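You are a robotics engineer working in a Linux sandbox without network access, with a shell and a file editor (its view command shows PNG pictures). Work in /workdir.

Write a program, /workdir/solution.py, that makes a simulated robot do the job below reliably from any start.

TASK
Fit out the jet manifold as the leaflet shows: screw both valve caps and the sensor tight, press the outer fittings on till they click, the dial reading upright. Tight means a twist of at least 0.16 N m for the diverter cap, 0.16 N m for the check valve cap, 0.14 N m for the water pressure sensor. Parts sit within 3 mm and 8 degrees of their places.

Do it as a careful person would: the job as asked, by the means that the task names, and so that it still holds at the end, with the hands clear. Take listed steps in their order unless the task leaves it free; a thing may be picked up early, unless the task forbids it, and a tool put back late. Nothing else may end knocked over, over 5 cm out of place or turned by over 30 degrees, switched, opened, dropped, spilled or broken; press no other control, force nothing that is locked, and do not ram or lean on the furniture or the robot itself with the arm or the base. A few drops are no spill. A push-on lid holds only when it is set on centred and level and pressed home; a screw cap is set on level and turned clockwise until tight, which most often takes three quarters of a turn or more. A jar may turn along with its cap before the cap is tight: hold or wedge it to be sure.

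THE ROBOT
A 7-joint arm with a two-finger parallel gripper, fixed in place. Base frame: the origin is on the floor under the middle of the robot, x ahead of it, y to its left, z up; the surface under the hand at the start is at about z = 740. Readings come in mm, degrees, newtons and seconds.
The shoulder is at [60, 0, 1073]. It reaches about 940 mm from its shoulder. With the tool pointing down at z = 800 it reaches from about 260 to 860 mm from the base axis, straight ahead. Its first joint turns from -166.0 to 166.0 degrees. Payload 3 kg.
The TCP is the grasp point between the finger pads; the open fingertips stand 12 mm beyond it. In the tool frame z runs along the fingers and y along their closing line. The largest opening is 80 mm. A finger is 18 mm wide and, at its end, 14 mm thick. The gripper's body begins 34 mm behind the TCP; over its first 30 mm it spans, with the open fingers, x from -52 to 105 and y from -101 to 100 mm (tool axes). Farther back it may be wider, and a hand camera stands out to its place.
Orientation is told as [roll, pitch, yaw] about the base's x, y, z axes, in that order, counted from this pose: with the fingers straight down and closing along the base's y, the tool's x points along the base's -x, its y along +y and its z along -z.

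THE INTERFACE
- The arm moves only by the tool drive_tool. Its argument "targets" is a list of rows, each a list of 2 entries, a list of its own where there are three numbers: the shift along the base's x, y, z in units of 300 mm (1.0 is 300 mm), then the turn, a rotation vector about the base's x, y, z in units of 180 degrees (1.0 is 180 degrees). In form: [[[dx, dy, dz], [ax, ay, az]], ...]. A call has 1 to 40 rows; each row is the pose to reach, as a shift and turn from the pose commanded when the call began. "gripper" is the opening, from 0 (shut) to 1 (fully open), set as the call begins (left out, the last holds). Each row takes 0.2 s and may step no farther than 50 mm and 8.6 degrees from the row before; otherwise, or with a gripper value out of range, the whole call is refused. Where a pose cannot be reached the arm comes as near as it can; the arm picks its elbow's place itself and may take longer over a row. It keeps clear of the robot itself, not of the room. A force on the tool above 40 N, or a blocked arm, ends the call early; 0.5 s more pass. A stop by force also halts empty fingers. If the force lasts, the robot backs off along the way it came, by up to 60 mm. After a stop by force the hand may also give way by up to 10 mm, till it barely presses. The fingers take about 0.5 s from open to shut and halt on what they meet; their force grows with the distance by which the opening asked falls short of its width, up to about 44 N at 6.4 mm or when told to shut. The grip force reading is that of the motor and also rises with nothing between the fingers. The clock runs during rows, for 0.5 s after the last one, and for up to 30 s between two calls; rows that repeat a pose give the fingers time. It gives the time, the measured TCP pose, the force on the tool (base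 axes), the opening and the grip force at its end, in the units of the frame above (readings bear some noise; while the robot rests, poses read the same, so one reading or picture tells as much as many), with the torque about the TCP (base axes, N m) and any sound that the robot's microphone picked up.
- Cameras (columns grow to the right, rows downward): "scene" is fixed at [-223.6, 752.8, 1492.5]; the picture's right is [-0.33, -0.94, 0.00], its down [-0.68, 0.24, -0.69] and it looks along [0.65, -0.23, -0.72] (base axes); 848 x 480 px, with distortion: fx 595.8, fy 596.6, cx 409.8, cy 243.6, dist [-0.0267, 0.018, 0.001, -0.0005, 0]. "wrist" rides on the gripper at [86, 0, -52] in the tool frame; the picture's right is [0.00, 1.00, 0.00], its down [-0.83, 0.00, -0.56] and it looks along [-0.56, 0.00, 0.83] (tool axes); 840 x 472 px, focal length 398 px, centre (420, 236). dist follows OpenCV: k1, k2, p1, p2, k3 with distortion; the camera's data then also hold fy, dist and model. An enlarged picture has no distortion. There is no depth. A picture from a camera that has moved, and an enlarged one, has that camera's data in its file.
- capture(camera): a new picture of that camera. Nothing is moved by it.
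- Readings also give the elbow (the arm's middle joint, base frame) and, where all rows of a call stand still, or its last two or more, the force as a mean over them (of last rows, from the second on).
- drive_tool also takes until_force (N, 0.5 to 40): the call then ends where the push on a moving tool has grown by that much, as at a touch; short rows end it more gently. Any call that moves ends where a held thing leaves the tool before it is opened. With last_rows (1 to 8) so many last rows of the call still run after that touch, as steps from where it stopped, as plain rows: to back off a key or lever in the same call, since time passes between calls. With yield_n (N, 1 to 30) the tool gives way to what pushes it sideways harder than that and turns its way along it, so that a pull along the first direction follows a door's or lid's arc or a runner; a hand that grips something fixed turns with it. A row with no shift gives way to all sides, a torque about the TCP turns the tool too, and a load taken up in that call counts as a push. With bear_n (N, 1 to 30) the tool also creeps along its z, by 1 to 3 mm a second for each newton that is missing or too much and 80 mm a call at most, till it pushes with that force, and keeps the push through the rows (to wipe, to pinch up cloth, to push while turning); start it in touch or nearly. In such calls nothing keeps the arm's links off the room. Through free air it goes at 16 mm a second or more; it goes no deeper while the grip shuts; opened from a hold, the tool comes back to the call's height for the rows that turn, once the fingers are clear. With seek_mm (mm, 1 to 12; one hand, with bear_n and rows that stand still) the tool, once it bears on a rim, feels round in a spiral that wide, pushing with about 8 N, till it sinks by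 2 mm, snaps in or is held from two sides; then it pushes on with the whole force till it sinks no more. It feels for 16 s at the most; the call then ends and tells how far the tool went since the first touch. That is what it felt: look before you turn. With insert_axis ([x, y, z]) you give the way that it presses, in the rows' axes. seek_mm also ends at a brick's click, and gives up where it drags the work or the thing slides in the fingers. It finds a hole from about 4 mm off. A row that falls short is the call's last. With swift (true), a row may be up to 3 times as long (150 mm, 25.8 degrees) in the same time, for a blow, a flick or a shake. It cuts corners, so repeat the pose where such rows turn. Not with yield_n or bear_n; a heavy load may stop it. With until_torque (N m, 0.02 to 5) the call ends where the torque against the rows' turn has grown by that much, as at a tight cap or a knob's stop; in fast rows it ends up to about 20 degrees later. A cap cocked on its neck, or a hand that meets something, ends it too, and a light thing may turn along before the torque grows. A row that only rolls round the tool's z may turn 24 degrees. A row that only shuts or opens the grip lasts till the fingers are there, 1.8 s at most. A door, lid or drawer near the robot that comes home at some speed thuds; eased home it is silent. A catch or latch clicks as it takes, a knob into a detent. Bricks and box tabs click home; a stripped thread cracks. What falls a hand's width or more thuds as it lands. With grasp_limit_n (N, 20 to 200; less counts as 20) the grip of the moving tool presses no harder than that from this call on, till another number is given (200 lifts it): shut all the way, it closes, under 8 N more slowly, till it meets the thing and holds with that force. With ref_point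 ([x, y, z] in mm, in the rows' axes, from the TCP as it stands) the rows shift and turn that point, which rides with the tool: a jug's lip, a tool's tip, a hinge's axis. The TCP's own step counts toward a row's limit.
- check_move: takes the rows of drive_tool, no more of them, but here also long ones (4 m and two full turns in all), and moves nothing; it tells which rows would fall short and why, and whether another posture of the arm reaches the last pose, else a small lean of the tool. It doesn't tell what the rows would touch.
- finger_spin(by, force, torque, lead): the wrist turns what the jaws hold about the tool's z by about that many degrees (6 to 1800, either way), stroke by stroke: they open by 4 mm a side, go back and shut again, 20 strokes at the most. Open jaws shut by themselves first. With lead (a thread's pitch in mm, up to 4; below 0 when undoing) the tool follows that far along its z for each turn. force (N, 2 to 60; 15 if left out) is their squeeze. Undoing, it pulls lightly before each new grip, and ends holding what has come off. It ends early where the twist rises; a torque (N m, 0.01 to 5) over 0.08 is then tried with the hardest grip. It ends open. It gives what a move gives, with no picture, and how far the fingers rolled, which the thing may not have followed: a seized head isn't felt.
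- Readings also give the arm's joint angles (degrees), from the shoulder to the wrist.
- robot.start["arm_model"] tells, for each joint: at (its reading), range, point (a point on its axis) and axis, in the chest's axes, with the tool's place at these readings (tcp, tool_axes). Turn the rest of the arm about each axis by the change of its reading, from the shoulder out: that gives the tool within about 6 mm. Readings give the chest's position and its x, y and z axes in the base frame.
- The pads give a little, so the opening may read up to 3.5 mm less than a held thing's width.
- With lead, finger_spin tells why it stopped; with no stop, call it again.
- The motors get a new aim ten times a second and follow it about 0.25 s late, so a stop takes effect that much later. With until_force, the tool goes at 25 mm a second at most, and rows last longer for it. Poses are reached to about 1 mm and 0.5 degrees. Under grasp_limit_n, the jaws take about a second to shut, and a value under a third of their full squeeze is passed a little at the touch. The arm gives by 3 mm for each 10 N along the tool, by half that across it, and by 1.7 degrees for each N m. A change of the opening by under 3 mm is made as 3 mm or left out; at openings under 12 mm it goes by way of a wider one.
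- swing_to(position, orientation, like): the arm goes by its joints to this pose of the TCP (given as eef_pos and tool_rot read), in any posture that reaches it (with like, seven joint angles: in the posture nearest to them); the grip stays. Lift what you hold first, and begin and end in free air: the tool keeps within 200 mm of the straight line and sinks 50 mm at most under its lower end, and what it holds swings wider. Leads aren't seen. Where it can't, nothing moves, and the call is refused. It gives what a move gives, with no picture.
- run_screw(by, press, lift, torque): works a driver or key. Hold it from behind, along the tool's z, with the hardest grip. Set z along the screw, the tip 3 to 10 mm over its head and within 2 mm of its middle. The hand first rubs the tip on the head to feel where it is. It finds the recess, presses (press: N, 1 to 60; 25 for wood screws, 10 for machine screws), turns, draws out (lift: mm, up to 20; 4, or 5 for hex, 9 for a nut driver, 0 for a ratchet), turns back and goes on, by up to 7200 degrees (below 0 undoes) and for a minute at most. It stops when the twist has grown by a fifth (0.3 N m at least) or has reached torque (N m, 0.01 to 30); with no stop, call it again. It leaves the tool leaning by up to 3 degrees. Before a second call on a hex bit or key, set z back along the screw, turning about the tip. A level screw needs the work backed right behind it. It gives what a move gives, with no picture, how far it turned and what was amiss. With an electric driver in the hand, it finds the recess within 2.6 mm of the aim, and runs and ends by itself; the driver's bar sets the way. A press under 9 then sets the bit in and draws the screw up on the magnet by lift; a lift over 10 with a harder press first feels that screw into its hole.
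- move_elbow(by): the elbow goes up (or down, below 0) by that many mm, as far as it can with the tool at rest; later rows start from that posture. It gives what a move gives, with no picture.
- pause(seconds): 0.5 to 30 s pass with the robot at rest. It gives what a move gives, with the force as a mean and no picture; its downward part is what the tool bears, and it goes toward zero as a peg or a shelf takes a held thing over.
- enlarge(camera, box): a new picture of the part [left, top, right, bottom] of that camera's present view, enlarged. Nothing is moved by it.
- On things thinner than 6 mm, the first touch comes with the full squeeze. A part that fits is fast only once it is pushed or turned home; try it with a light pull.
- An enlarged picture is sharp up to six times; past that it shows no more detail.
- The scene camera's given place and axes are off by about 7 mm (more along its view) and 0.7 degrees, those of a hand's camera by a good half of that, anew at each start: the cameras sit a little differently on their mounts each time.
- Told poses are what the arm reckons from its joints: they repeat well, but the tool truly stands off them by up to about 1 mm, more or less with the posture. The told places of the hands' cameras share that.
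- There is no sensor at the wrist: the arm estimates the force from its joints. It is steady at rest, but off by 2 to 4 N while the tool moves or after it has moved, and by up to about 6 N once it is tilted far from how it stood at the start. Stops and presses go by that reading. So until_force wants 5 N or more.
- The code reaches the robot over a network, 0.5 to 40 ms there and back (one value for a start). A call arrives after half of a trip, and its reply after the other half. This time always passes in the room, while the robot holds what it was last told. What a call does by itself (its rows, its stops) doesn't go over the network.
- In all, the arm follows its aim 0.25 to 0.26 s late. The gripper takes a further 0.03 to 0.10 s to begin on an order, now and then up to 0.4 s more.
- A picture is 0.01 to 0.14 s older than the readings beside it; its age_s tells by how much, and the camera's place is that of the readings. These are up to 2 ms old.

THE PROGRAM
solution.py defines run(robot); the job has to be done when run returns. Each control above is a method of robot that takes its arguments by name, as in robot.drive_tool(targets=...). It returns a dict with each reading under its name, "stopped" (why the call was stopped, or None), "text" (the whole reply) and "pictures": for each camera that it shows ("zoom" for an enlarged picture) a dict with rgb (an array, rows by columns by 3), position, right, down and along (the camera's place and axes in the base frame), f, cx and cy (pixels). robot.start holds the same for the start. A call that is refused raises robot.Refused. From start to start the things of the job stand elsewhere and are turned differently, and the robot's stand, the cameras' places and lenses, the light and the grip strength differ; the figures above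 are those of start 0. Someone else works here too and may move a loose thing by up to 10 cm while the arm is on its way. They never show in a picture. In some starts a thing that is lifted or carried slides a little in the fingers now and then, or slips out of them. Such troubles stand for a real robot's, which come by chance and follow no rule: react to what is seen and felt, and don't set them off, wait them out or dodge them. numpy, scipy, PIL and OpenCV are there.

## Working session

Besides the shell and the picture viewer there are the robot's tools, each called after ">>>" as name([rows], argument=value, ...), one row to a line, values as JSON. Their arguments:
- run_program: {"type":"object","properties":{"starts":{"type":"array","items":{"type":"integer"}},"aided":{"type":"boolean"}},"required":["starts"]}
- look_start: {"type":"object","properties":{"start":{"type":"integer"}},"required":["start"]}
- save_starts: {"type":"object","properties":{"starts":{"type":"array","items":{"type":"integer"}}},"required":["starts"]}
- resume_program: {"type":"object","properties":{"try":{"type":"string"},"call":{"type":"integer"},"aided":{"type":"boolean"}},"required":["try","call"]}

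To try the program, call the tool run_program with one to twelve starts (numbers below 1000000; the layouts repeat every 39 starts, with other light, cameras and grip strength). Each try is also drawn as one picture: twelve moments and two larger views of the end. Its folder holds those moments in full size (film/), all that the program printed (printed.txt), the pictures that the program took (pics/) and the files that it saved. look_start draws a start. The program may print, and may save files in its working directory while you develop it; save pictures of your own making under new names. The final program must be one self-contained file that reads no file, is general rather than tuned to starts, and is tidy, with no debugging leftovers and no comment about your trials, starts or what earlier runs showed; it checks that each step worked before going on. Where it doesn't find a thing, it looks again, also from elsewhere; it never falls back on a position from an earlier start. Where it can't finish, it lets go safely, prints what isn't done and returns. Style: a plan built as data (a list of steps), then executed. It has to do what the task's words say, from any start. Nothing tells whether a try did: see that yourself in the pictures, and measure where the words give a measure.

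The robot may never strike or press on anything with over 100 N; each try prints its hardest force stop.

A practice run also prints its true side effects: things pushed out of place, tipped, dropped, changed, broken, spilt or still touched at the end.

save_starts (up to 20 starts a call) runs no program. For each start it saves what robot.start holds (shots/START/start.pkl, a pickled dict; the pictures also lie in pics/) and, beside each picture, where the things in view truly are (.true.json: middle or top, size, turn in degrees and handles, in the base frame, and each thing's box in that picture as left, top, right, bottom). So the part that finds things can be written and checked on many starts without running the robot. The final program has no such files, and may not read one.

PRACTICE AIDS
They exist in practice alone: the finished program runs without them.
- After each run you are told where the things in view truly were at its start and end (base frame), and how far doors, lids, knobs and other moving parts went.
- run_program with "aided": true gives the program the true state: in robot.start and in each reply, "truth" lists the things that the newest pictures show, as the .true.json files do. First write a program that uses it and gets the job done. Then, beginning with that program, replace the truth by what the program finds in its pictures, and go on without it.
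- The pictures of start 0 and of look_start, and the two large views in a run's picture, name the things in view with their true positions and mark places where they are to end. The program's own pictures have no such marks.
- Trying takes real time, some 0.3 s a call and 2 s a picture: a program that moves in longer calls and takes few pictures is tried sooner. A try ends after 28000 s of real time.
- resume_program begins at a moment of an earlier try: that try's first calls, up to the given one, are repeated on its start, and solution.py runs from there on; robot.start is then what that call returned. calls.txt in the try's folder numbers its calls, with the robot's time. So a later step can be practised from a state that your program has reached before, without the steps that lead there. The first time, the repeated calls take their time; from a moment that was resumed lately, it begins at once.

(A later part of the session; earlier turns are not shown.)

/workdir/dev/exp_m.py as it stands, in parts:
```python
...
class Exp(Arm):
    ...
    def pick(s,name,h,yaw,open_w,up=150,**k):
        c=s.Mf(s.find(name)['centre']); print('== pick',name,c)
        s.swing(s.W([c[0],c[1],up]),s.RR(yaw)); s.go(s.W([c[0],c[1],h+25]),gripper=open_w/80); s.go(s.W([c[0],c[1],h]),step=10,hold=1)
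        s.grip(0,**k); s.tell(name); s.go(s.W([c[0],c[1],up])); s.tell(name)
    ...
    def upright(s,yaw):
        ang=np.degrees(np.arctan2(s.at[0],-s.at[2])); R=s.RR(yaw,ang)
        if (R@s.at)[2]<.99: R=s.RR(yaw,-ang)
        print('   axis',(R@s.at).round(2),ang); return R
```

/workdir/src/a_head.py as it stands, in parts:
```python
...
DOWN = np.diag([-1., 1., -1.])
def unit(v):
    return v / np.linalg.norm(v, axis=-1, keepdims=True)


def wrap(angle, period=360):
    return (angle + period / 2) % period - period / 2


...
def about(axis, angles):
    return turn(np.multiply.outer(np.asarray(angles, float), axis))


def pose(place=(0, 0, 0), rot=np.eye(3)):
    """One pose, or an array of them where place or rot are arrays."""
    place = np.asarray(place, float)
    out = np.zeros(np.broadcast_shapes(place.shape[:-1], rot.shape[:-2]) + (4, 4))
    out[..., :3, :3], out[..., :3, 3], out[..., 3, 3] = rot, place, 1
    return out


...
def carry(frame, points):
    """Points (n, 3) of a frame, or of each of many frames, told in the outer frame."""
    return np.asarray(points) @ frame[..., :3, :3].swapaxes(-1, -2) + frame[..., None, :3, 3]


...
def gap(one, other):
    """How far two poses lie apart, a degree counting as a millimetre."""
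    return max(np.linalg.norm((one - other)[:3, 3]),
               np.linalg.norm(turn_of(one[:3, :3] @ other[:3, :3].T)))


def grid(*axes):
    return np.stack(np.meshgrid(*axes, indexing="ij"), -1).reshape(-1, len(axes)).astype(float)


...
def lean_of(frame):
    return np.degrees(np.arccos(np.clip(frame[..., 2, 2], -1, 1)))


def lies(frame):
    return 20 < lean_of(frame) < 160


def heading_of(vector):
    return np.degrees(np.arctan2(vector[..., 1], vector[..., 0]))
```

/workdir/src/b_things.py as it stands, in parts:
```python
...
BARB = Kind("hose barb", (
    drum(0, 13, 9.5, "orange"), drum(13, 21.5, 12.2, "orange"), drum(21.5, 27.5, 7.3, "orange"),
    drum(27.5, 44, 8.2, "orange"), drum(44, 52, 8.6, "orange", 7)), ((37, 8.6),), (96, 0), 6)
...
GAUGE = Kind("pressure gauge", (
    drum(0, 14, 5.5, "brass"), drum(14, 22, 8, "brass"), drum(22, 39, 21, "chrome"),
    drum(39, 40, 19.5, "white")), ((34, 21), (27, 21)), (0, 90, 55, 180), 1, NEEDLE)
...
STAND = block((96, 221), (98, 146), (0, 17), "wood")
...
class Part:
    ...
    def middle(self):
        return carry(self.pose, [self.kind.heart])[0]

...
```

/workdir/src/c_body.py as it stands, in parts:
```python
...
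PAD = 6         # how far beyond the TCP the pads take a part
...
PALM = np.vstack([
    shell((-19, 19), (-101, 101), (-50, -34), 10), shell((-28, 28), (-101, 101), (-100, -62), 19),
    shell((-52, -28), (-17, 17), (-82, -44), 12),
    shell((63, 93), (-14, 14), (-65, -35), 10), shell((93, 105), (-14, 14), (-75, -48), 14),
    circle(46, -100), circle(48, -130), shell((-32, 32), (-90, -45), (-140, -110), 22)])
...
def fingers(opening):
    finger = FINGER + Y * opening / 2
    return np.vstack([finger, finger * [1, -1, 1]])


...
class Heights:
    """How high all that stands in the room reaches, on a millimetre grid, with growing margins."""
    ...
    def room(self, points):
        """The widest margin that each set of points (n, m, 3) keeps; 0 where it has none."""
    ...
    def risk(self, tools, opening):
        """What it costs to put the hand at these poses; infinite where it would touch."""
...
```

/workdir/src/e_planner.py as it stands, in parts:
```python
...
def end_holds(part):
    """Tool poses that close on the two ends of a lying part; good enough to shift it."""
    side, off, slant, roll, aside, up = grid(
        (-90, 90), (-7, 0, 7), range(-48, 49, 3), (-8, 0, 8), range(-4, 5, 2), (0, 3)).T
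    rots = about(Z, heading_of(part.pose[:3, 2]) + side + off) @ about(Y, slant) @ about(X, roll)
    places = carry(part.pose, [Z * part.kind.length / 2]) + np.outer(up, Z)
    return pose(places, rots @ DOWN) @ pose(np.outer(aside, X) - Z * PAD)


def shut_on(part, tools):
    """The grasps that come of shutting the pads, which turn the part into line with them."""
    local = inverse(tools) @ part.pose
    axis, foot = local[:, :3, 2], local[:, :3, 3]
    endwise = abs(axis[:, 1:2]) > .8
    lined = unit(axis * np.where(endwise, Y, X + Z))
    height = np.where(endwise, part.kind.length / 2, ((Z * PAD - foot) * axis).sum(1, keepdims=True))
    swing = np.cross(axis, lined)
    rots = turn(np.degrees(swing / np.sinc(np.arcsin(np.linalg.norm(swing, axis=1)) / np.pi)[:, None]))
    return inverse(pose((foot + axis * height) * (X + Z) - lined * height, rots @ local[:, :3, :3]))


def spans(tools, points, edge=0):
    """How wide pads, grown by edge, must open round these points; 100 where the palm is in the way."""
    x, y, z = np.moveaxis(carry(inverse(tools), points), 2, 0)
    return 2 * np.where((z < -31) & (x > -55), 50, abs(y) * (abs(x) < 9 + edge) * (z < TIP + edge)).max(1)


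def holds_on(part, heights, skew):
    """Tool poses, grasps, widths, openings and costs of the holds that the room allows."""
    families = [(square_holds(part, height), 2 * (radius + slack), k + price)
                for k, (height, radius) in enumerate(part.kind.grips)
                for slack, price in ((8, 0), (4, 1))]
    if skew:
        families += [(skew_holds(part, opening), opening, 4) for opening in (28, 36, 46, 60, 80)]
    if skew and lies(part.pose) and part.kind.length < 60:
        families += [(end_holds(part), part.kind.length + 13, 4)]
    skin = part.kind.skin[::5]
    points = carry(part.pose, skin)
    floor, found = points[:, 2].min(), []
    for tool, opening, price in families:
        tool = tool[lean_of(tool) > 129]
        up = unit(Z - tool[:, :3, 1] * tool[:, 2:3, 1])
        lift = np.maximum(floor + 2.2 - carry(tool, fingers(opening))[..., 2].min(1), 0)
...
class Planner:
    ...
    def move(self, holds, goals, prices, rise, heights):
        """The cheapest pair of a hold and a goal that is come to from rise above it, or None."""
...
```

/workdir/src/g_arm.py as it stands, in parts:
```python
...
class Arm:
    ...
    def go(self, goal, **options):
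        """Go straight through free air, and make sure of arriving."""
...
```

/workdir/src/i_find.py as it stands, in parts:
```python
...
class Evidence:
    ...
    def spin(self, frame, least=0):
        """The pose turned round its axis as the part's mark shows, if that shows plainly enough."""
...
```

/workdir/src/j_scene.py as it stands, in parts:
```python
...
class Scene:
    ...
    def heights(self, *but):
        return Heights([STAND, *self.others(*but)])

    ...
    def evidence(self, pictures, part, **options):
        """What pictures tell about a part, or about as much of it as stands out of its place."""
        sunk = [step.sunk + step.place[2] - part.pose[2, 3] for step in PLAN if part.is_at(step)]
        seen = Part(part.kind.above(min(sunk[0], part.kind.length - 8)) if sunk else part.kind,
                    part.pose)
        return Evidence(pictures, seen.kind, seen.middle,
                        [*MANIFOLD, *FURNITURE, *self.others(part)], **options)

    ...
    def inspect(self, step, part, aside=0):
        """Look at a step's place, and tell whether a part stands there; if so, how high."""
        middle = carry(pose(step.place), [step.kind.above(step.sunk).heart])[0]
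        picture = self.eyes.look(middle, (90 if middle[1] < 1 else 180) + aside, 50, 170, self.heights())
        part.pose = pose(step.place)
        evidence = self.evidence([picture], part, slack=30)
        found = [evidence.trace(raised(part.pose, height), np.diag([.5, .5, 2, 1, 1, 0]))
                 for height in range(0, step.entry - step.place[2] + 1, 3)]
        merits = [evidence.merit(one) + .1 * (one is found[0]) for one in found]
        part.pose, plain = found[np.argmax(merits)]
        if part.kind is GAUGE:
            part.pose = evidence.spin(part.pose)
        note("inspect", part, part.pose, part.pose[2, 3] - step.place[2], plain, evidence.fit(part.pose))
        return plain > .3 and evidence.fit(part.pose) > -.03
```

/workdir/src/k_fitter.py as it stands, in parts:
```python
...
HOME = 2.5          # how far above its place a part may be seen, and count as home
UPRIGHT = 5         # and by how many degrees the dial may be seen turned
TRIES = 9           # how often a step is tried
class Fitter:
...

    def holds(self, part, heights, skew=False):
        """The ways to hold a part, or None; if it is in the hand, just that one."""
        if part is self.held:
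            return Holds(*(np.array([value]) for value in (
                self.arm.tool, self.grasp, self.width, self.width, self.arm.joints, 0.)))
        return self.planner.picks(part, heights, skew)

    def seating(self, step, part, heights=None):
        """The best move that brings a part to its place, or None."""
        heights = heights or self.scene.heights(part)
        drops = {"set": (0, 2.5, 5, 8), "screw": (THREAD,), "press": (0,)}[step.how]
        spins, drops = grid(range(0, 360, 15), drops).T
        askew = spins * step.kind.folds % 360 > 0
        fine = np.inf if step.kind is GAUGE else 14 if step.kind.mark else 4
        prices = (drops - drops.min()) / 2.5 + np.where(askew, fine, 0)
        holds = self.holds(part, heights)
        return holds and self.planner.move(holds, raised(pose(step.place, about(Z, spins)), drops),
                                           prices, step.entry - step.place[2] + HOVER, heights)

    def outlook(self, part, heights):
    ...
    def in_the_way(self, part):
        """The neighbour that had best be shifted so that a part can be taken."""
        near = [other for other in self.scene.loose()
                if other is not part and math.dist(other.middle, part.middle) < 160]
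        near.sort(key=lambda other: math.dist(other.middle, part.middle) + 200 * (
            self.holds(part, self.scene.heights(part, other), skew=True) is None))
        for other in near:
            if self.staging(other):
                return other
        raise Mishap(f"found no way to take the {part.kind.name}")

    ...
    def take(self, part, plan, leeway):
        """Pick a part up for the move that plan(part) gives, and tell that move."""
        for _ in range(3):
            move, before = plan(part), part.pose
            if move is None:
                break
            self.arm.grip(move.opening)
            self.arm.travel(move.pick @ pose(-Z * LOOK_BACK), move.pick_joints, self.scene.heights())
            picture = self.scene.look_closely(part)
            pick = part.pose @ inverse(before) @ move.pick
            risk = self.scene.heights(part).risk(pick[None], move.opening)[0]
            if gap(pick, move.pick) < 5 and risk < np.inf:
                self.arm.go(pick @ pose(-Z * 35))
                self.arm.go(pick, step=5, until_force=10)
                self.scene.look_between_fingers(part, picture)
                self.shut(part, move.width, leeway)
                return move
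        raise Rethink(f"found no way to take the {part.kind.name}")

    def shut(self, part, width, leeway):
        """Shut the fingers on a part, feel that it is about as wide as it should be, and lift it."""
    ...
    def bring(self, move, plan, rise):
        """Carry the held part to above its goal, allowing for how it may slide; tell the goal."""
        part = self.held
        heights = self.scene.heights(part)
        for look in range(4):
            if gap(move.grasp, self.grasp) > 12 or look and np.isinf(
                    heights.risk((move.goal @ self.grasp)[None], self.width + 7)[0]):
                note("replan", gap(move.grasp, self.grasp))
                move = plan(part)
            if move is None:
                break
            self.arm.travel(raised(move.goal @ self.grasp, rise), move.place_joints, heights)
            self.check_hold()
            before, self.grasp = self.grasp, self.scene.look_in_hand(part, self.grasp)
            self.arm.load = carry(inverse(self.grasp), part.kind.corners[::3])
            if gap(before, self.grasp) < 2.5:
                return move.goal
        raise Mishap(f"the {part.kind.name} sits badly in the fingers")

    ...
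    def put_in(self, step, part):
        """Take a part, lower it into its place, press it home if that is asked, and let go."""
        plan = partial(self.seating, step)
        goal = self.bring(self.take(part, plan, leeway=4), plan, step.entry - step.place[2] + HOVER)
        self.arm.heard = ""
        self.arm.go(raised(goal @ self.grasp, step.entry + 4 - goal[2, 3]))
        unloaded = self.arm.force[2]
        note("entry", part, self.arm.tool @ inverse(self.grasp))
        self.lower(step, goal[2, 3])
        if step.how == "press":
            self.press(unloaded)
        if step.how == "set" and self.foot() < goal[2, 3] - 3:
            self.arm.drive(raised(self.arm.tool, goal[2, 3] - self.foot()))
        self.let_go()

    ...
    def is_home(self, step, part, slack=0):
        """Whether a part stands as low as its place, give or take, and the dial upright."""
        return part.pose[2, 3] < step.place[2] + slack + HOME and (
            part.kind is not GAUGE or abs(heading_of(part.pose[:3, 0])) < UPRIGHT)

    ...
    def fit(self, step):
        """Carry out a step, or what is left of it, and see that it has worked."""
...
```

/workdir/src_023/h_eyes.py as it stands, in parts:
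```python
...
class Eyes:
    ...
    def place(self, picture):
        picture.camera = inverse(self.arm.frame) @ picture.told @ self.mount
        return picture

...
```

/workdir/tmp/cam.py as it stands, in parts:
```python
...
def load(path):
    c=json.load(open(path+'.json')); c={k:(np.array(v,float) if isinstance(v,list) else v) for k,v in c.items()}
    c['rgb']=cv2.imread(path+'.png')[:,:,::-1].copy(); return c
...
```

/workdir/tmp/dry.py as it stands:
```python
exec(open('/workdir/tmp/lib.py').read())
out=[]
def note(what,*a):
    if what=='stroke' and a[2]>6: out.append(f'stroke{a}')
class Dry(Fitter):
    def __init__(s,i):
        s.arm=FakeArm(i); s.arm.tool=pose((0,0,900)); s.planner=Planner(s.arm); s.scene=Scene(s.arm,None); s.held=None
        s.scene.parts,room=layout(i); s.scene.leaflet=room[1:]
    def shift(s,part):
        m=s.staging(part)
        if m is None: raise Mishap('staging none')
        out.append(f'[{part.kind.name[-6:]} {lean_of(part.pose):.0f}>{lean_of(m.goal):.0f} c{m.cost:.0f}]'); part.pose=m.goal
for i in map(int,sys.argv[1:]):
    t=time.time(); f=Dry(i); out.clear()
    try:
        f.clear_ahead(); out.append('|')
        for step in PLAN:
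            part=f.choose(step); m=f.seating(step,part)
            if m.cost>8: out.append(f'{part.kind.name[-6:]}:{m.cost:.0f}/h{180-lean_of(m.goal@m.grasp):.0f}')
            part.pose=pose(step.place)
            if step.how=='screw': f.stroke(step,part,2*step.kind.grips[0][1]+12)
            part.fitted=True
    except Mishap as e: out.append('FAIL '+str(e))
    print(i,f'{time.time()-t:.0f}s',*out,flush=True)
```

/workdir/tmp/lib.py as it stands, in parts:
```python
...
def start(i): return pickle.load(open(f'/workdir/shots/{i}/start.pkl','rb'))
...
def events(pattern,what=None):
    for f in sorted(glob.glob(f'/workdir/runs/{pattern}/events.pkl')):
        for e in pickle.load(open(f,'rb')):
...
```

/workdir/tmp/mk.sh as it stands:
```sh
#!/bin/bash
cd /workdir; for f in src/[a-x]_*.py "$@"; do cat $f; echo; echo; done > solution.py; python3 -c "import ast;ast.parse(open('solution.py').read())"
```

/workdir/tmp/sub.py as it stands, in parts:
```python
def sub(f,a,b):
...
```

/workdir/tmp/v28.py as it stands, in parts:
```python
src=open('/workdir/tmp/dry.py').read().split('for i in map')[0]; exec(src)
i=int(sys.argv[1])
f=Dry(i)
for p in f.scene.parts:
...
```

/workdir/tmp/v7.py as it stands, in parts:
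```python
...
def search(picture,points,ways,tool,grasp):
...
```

```bash
cd /workdir && cp -r src src_025 && cat > tmp/ed1.py <<'E'
exec(open('/workdir/tmp/sub.py').read())
sub('src/e_planner.py','''    side, off, slant, roll, aside, up = grid(
        (-90, 90), (-7, 0, 7), range(-48, 49, 3), (-8, 0, 8), range(-4, 5, 2), (0, 3)).T''',
'''    side, off, slant, roll, aside, up = grid(
        (-90, 90), range(-32, 33, 8), range(-48, 49, 4), (-8, 0, 8), (-3, 0, 3), (0, 3)).T''')
sub('src/e_planner.py','''    """The grasps that come of shutting the pads, which turn the part into line with them."""''',
'''    """The grasps that come of shutting the pads; on a part's sides, they turn it into line."""''')
sub('src/e_planner.py','''    lined = unit(axis * np.where(endwise, Y, X + Z))''','''    lined = unit(axis * (X + Y * endwise + Z))''')
sub('src/j_scene.py','''        return plain > .3 and evidence.fit(part.pose) > -.03''','''        return plain + evidence.fit(part.pose) > .42''')
sub('src/j_scene.py','''        if part.kind is GAUGE:
            part.pose = evidence.spin(part.pose)''','''        if step.how == "press":
            part.pose = evidence.spin(part.pose)''')
sub('src/k_fitter.py','''        """Whether a part stands as low as its place, give or take, and the dial upright."""
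        return part.pose[2, 3] < step.place[2] + slack + HOME and (
            part.kind is not GAUGE or abs(heading_of(part.pose[:3, 0])) < UPRIGHT)''',
'''        """Whether a part stands as low as its place, give or take, and is turned the right way."""
        askew = wrap(heading_of(part.pose[:3, 0]), 360 / part.kind.folds) if part.kind.mark else 0
        return part.pose[2, 3] < step.place[2] + slack + HOME and abs(askew) < UPRIGHT''')
sub('src/k_fitter.py','''        fine = np.inf if step.kind is GAUGE else 14 if step.kind.mark else 4
        prices = (drops - drops.min()) / 2.5 + np.where(askew, fine, 0)''',
'''        prices = (drops - drops.min()) / 2.5 + np.where(askew, np.inf if step.kind.mark else 4, 0)''')
sub('src/k_fitter.py','''UPRIGHT = 5         # and by how many degrees the dial may be seen turned''','''UPRIGHT = 5         # and by how many degrees it may be seen turned''')
E
cat tmp/sub.py; python3 tmp/ed1.py && python3 tmp/v28.py 35 | head -12
python3 - <<'E'
import pickle,glob,re
leaf=pickle.load(open('/workdir/tmp/leaf.pkl','rb'))
for f in sorted(glob.glob('/workdir/runs/02[1-5]_start*/log.txt')):
    i=int(re.search(r'start(\d+)',f).group(1))%39
    m=re.search(r'leaflet \[([^\]]*)\]',open(f).read())
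    if m and i not in leaf: leaf[i]=tuple(map(float,m.group(1).split())); print(i,leaf[i])
pickle.dump(leaf,open('/workdir/tmp/leaf.pkl','wb')); print(len(leaf))
E
```

```text
def sub(f,a,b):
    s=open(f).read(); assert s.count(a)==1,(f,a,s.count(a)); open(f,'w').write(s.replace(a,b))
35 hose barb [-181.   30.   11.] heading -122.0 holds 3 robot [  87. -665.]
at reached 3 q3ok 3 room (array([16.]), array([3]))
back reached 3 q3ok 3 room (array([16.]), array([3]))
ok 3
cost 13.5 z [-0.53 -0.04 -0.85] y [ 0.32 -0.94 -0.15] w 24.0 46.0 True 16.0 [   1.   52.   20.   95.   30.   34. -124.] 0.5
27 (69.0, 183.0, -0.0)
29 (75.0, 189.0, -0.0)
30 (64.0, 178.0, -1.0)
31 (73.0, 183.0, 0.0)
32 (68.0, 173.0, -2.0)
36 (55.0, 184.0, -1.0)
37 (52.0, 188.0, 0.0)
39
```

```bash
cd /workdir && cat > tmp/v29.py <<'E'
src=open('/workdir/tmp/dry.py').read().split('for i in map')[0]; exec(src)
f=Dry(35)
part=[p for p in f.scene.parts if p.kind is BARB and p.middle[0]<-150][0]
H=Heights([STAND,*f.scene.leaflet])
tool=end_holds(part); opening=65
skin = part.kind.skin[::5]; points = carry(part.pose, skin); floor=points[:,2].min()
print(len(tool)); tool = tool[lean_of(tool) > 129]
up = unit(Z - tool[:, :3, 1] * tool[:, 2:3, 1])
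lift = np.maximum(floor + 2.2 - carry(tool, fingers(opening))[..., 2].min(1), 0)
tool[:, :3, 3] += up * (lift / up[:, 2])[:, None]
sp=spans(tool,points)
fits = (lift < 5.5) & (abs(opening - 15 - sp) < 8.5)
print('lift ok',(lift<5.5).sum(),'fits',fits.sum())
rf=H.room(carry(tool,fingers(opening))); rp=H.room(carry(tool,PALM))
print('finger room',np.unique(rf[fits],return_counts=True),'palm',np.unique(rp[fits],return_counts=True))
print('palm free',(rp>=3).sum(), 'lift there',np.percentile(lift[rp>=3],[0,25,50]) if (rp>=3).any() else None,'span',np.percentile(sp[rp>=3],[0,25,50]) if (rp>=3).any() else None)
for k in np.nonzero(rp>=3)[0][:60:6]: print(tool[k,:3,2].round(2),tool[k,:3,1].round(2),lift[k].round(1),sp[k].round(),rf[k],rp[k])
E
python3 tmp/v29.py
```

```text
8100
lift ok 6948 fits 6948
finger room (array([ 0. ,  1.5,  3. ,  6. , 10. , 16. ]), array([5322,  208,  296,  348,  526,  248])) palm (array([0. , 1.5, 3. ]), array([6930,   16,    2]))
palm free 2 lift there [0. 0. 0.] span [51.5075097 51.5075097 51.5075097]
[-0.47 -0.   -0.88] [ 0. -1.  0.] 0.0 52.0 10.0 3.0
```

```bash
cd /workdir && cat > tmp/v30.py <<'E'
src=open('/workdir/tmp/dry.py').read().split('for i in map')[0]; exec(src)
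f=Dry(35)
part=[p for p in f.scene.parts if p.kind is BARB and p.middle[0]<-150][0]
H=Heights([STAND,*f.scene.leaflet])
def sk(part, seed, count=100000):
    height = part.kind.grips[0][0]
    low, high = (EDGE, part.kind.length - EDGE) if lies(part.pose) else (height - 1, height + 1)
    *angles, height, aside = np.random.default_rng(seed).uniform((0, -50, -24, low, -ASIDE), (360, 50, 24, high, ASIDE), (count, 5)).T
    rots = about(Z, angles[0]) @ about(Y, angles[1]) @ about(X, angles[2]) @ DOWN
    tools = pose(carry(part.pose, np.outer(height, Z)), rots) @ pose(np.outer(aside, X) - Z * PAD)
    return tools[abs(rots[:, :, 1] @ part.pose[:3, 2]) < .72]
skew_holds=sk
for EDGE,ASIDE in ((8,4),(5,4)):
  for dx in (0,-3,-6):
    p=Part(BARB,pose([dx,0,0])@part.pose); t=time.time()
    tools,gr,w,op,cost=holds_on(p,H,True)
    print(EDGE,ASIDE,dx,len(cost),f'{time.time()-t:.0f}s',np.sort(cost)[:3].round(1))
    for k in np.argsort(cost)[:2]: print('   ',tools[k,:3,2].round(2),tools[k,:3,1].round(2),'h',carry(gr[k],[Z*PAD])[0].round(),w[k],op[k])
E
python3 tmp/v30.py; grep -n "stock" runs/025_start35/log.txt | cut -c1-200 | head; python3 - <<'E'
exec(open('/workdir/tmp/lib.py').read())
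for e in events('025_start35',('inspect',)):
    L=[(carry(f,[BARB.heart])[0].round(1),heading_of(f[:3,2]).round()) for k,f in e['others'] if k=='hose barb' and f[0,3]<-150]
    print(e['n'],L,end='; ')
E
```

```text
8 4 0 39 6s [9.2 9.7 9.7]
    [-0.44 -0.14 -0.89] [ 0.28 -0.96  0.02] h [-0.  1. 13.] 24.0 60.0
    [-0.46 -0.01 -0.89] [ 0.22 -0.97 -0.1 ] h [ 0.  2. 15.] 24.0 46.0
8 4 -3 21 6s [ 9.5 10.6 11.8]
    [-0.47 -0.18 -0.87] [ 0.25 -0.97  0.06] h [-0.  1. 14.] 24.0 46.0
    [-0.5   0.   -0.87] [ 0.21 -0.97 -0.12] h [ 0.  4. 11.] 23.0 60.0
8 4 -6 8 6s [11.6 11.8 12.3]
    [-0.5   0.   -0.87] [ 0.21 -0.97 -0.12] h [ 0.  4. 11.] 23.0 60.0
    [-0.44 -0.14 -0.89] [ 0.29 -0.96  0.01] h [ 0. -2.  7.] 24.0 46.0
5 4 0 52 6s [8.9 9.1 9.2]
    [-0.37 -0.1  -0.92] [ 0.26 -0.96 -0.  ] h [ 0. -2.  9.] 24.0 46.0
    [-0.38 -0.18 -0.91] [ 0.17 -0.98  0.13] h [-0.  2.  0.] 19.0 60.0
5 4 -3 25 6s [10.2 11.5 11.7]
    [-0.38 -0.18 -0.91] [ 0.17 -0.98  0.13] h [-0.  2.  0.] 19.0 60.0
    [-0.37 -0.1  -0.92] [ 0.26 -0.96 -0.  ] h [ 0. -2.  9.] 24.0 46.0
5 4 -6 11 5s [12.7 13.2 14.5]
    [-0.38 -0.18 -0.91] [ 0.17 -0.98  0.13] h [-0.  2.  0.] 19.0 60.0
    [-0.44 -0.14 -0.89] [ 0.29 -0.96  0.01] h [ 0. -2.  4.] 19.0 46.0
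4:33 41s p11 stock 14
177:499 920s p79 stock 14
183:537 978s p89 stock 14
190:600 1071s p107 stock 14
197:662 1167s p125 stock 14
204:724 1266s p143 stock 14
211:786 1365s p161 stock 14
218:848 1463s p179 stock 14
225:910 1562s p197 stock 14
136 [(array([-182. ,   29.2,   12.1]), np.float64(-121.0))]; 159 [(array([-182. ,   29.2,   12.1]), np.float64(-121.0))]; 211 [(array([-182. ,   29.2,   12.1]), np.float64(-121.0))]; 240 [(array([-182. ,   29.2,   12.1]), np.float64(-121.0))]; 263 [(array([-182. ,   29.2,   12.1]), np.float64(-121.0))]; 285 [(array([-182. ,   29.2,   12.1]), np.float64(-121.0))]; 337 [(array([-182. ,   29.2,   12.1]), np.float64(-121.0))]; 384 [(array([-182. ,   29.2,   12.1]), np.float64(-121.0))]; 438 [(array([-182. ,   29.2,   12.1]), np.float64(-121.0))]; 470 [(array([-182. ,   29.2,   12.1]), np.float64(-121.0))]; 478 [(array([-182. ,   29.2,   12.1]), np.float64(-121.0))]; 516 [(array([-181.4,   29.6,   12. ]), np.float64(-122.0))]; 555 [(array([-181.6,   29.4,   12. ]), np.float64(-122.0))]; 617 [(array([-181.7,   29.4,   11.9]), np.float64(-122.0))]; 679 [(array([-181.8,   29.5,   11.9]), np.float64(-123.0))]; 741 [(array([-181.5,   29.5,   11.9]), np.float64(-122.0))]; 803 [(array([-181.5,   29.6,   11.9]), np.float64(-122.0))]; 865 [(array([-181.6,   29.3,   12. ]), np.float64(-122.0))]; 
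```

```bash
cd /workdir && cat > tmp/ed2.py <<'E'
exec(open('/workdir/tmp/sub.py').read())
sub('src/e_planner.py','''    """Tool poses, grasps, widths, openings and costs of the holds that the room allows."""''',
'''    """Tool poses, grasps, widths, openings and costs of the holds that the room allows;
    with so many batches of skew ones."""''')
sub('src/e_planner.py','''    if skew:
        families += [(skew_holds(part, opening), opening, 4) for opening in (28, 36, 46, 60, 80)]
''','''    families += [(skew_holds(part, (batch, opening)), opening, 4)
                 for batch, opening in product(range(skew), (28, 36, 46, 60, 80))]
''')
sub('src/k_fitter.py','''    def holds(self, part, heights, skew=False):''','''    def holds(self, part, heights, skew=0):''')
sub('src/k_fitter.py','''        holds = self.holds(part, heights)
        if holds is None or holds.cost.min() > 6:
            holds = self.holds(part, heights, skew=True)
        spins,''','''        for skew in (0, 1, 8):
            holds = self.holds(part, heights, skew)
            if holds and holds.cost.min() < 6 + 3 * skew:
                break
        spins,''')
sub('src/k_fitter.py','''self.scene.heights(part, other), skew=True) is None))''','''self.scene.heights(part, other), skew=3) is None))''')
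sub('src/k_fitter.py','''            risk = self.scene.heights(part).risk(pick[None], move.opening)[0]
            if gap(pick, move.pick) < 5 and risk < np.inf:''','''            heights = self.scene.heights(part)
            if gap(pick, move.pick) < 5 and heights.risk(pick[None], move.opening) < np.inf:''')
sub('src/k_fitter.py','''                self.shut(part, move.width, leeway)
''','''                self.shut(part, move.width, leeway)
                if lies(part.pose) and not heights.room(carry(self.arm.tool[None], self.arm.load)):
                    self.arm.go(self.arm.target @ pose(-Z * 50))    # out from under an overhang
''')
E
python3 tmp/ed2.py && (timeout 570 python3 tmp/dry.py 35 19 38 20 25 & timeout 570 python3 tmp/dry.py 28 27 9 24 5; wait)
```

```text
35 97s [r gate 0>0 c2] [spring 0>0 c5] [e barb 97>96 c17] [topper 90>90 c14] | [e barb 96>96 c6] [e barb 96>96 c11] [ gauge 0>0 c2] [sensor 90>90 c5]
28 114s [e barb 96>96 c16] [ gauge 90>55 c12] | e barb:8/h66 [e barb 96>96 c9] [topper 90>90 c4] [e barb 96>96 c12] [sensor 90>90 c6]
19 49s [e barb 96>96 c11] [e barb 96>96 c12] [topper 90>90 c13] | [ gauge 0>0 c1] sensor:9/h63
27 85s [dwheel 0>0 c5] [e barb 96>96 c10] | [e barb 96>96 c6] [topper 90>90 c5] [e barb 96>96 c5] [sensor 90>90 c6]
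38 63s [e barb 96>96 c19] [sensor 90>90 c11] | [topper 90>90 c7]
9 49s [topper 85>90 c10] | [e barb 96>96 c8] [e barb 96>96 c7] [sensor 90>90 c10]
20 63s [sensor 89>90 c12] | [e barb 96>96 c6] [topper 90>90 c7] [e barb 96>96 c8] [in cap 0>0 c6]
24 70s [dwheel 0>0 c10] [topper 90>90 c11] | [e barb 96>96 c6] [e barb 96>96 c6] [sensor 90>90 c10]
25 68s [e barb 91>96 c17] [e barb 96>96 c17] [topper 90>90 c18] | [e barb 96>96 c8]
5 53s [sensor 90>90 c6] | [e barb 96>96 c6] [topper 90>90 c7] [e barb 96>96 c6]
```

```bash
cd /workdir && cat dev/drop.py; grep -H "DROP\|drop" runs/023_start*/log.txt | cut -c1-140 | head -30
```

```text
real_bring=Fitter.bring; DROPPED=set(); RNG=None
def bring(s,move,plan,rise):
    global RNG
    if RNG is None: RNG=np.random.default_rng(int(abs(s.arm.robot.start['eef_pos'][0])*10)+int(abs(s.arm.frame[1,3])*100))
    kind=s.held.kind
    if rise!=30 and kind not in DROPPED and kind not in (BARB,SENSOR,DIVERTER_CAP):
        DROPPED.add(kind)
        if RNG.random()<.6:
            heights=s.scene.heights(s.held); goal=raised(move.goal@s.grasp,rise); a=s.arm.tool[:3,3]; b=goal[:3,3].copy()
            here=a+(b-a)*RNG.uniform(.3,.85); here[2]=max(b[2],150); start=pose(here,goal[:3,:3])
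            j,c=s.planner.postures(start[None],heights,move.place_joints)
            if np.isfinite(c[0]):
                s.arm.travel(start,j[0],heights)
                s.arm.drive(pose(unit((b-a)*(1,1,0))*60)@start,step=20,opening=s.width+10)
                say('DROP',kind.name,here.round()); s.arm.rest(); raise Mishap('dropped on purpose')
    return real_bring(s,move,plan,rise)
Fitter.bring=bring
runs/023_start19/log.txt:235 430s p39 DROP coil spring [ 10. -59. 150.]
runs/023_start19/log.txt:236 431s p39 MISHAP dropped on purpose
runs/023_start19/log.txt:720 1315s p114 DROP drain cap [224. -48. 150.]
runs/023_start19/log.txt:721 1316s p114 MISHAP dropped on purpose
runs/023_start20/log.txt:67 119s p16 DROP diverter gate [-60.   1. 153.]
runs/023_start20/log.txt:68 120s p16 MISHAP dropped on purpose
runs/023_start20/log.txt:139 236s p31 DROP stem gland [ 21. -26. 150.]
runs/023_start20/log.txt:140 237s p31 MISHAP dropped on purpose
runs/023_start20/log.txt:329 586s p60 DROP coil spring [-55. -51. 150.]
runs/023_start20/log.txt:330 587s p60 MISHAP dropped on purpose
runs/023_start21/log.txt:90 153s p20 DROP stem gland [ 16.  50. 150.]
runs/023_start21/log.txt:91 154s p20 MISHAP dropped on purpose
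runs/023_start21/log.txt:292 528s p55 DROP valve handwheel [-42.  63. 150.]
runs/023_start21/log.txt:293 529s p55 MISHAP dropped on purpose
runs/023_start21/log.txt:529 887s p100 DROP check valve cap [ 65. -34. 150.]
runs/023_start21/log.txt:530 888s p100 MISHAP dropped on purpose
runs/023_start21/log.txt:883 1521s p156 DROP pressure gauge [212.  93. 150.]
runs/023_start21/log.txt:884 1522s p156 MISHAP dropped on purpose
runs/023_start24/log.txt:167 260s p35 DROP stem gland [-17. -45. 150.]
runs/023_start24/log.txt:168 261s p35 MISHAP dropped on purpose
runs/023_start25/log.txt:194 333s p44 DROP diverter gate [ 79. -92. 154.]
runs/023_start25/log.txt:195 334s p44 MISHAP dropped on purpose
runs/023_start25/log.txt:409 730s p76 DROP coil spring [ 36. -41. 150.]
runs/023_start25/log.txt:410 731s p76 MISHAP dropped on purpose
runs/023_start25/log.txt:508 873s p95 DROP check valve cap [ 26. -26. 150.]
runs/023_start25/log.txt:509 874s p95 MISHAP dropped on purpose
runs/023_start25/log.txt:721 1288s p125 DROP blanking stopper [140. -37. 150.]
runs/023_start25/log.txt:722 1289s p125 MISHAP dropped on purpose
runs/023_start26/log.txt:270 474s p48 DROP check valve cap [-35. -44. 150.]
runs/023_start26/log.txt:271 475s p48 MISHAP dropped on purpose
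```

```bash
cd /workdir && tmp/mk.sh dev/log.py
```

```text
(no output)
```

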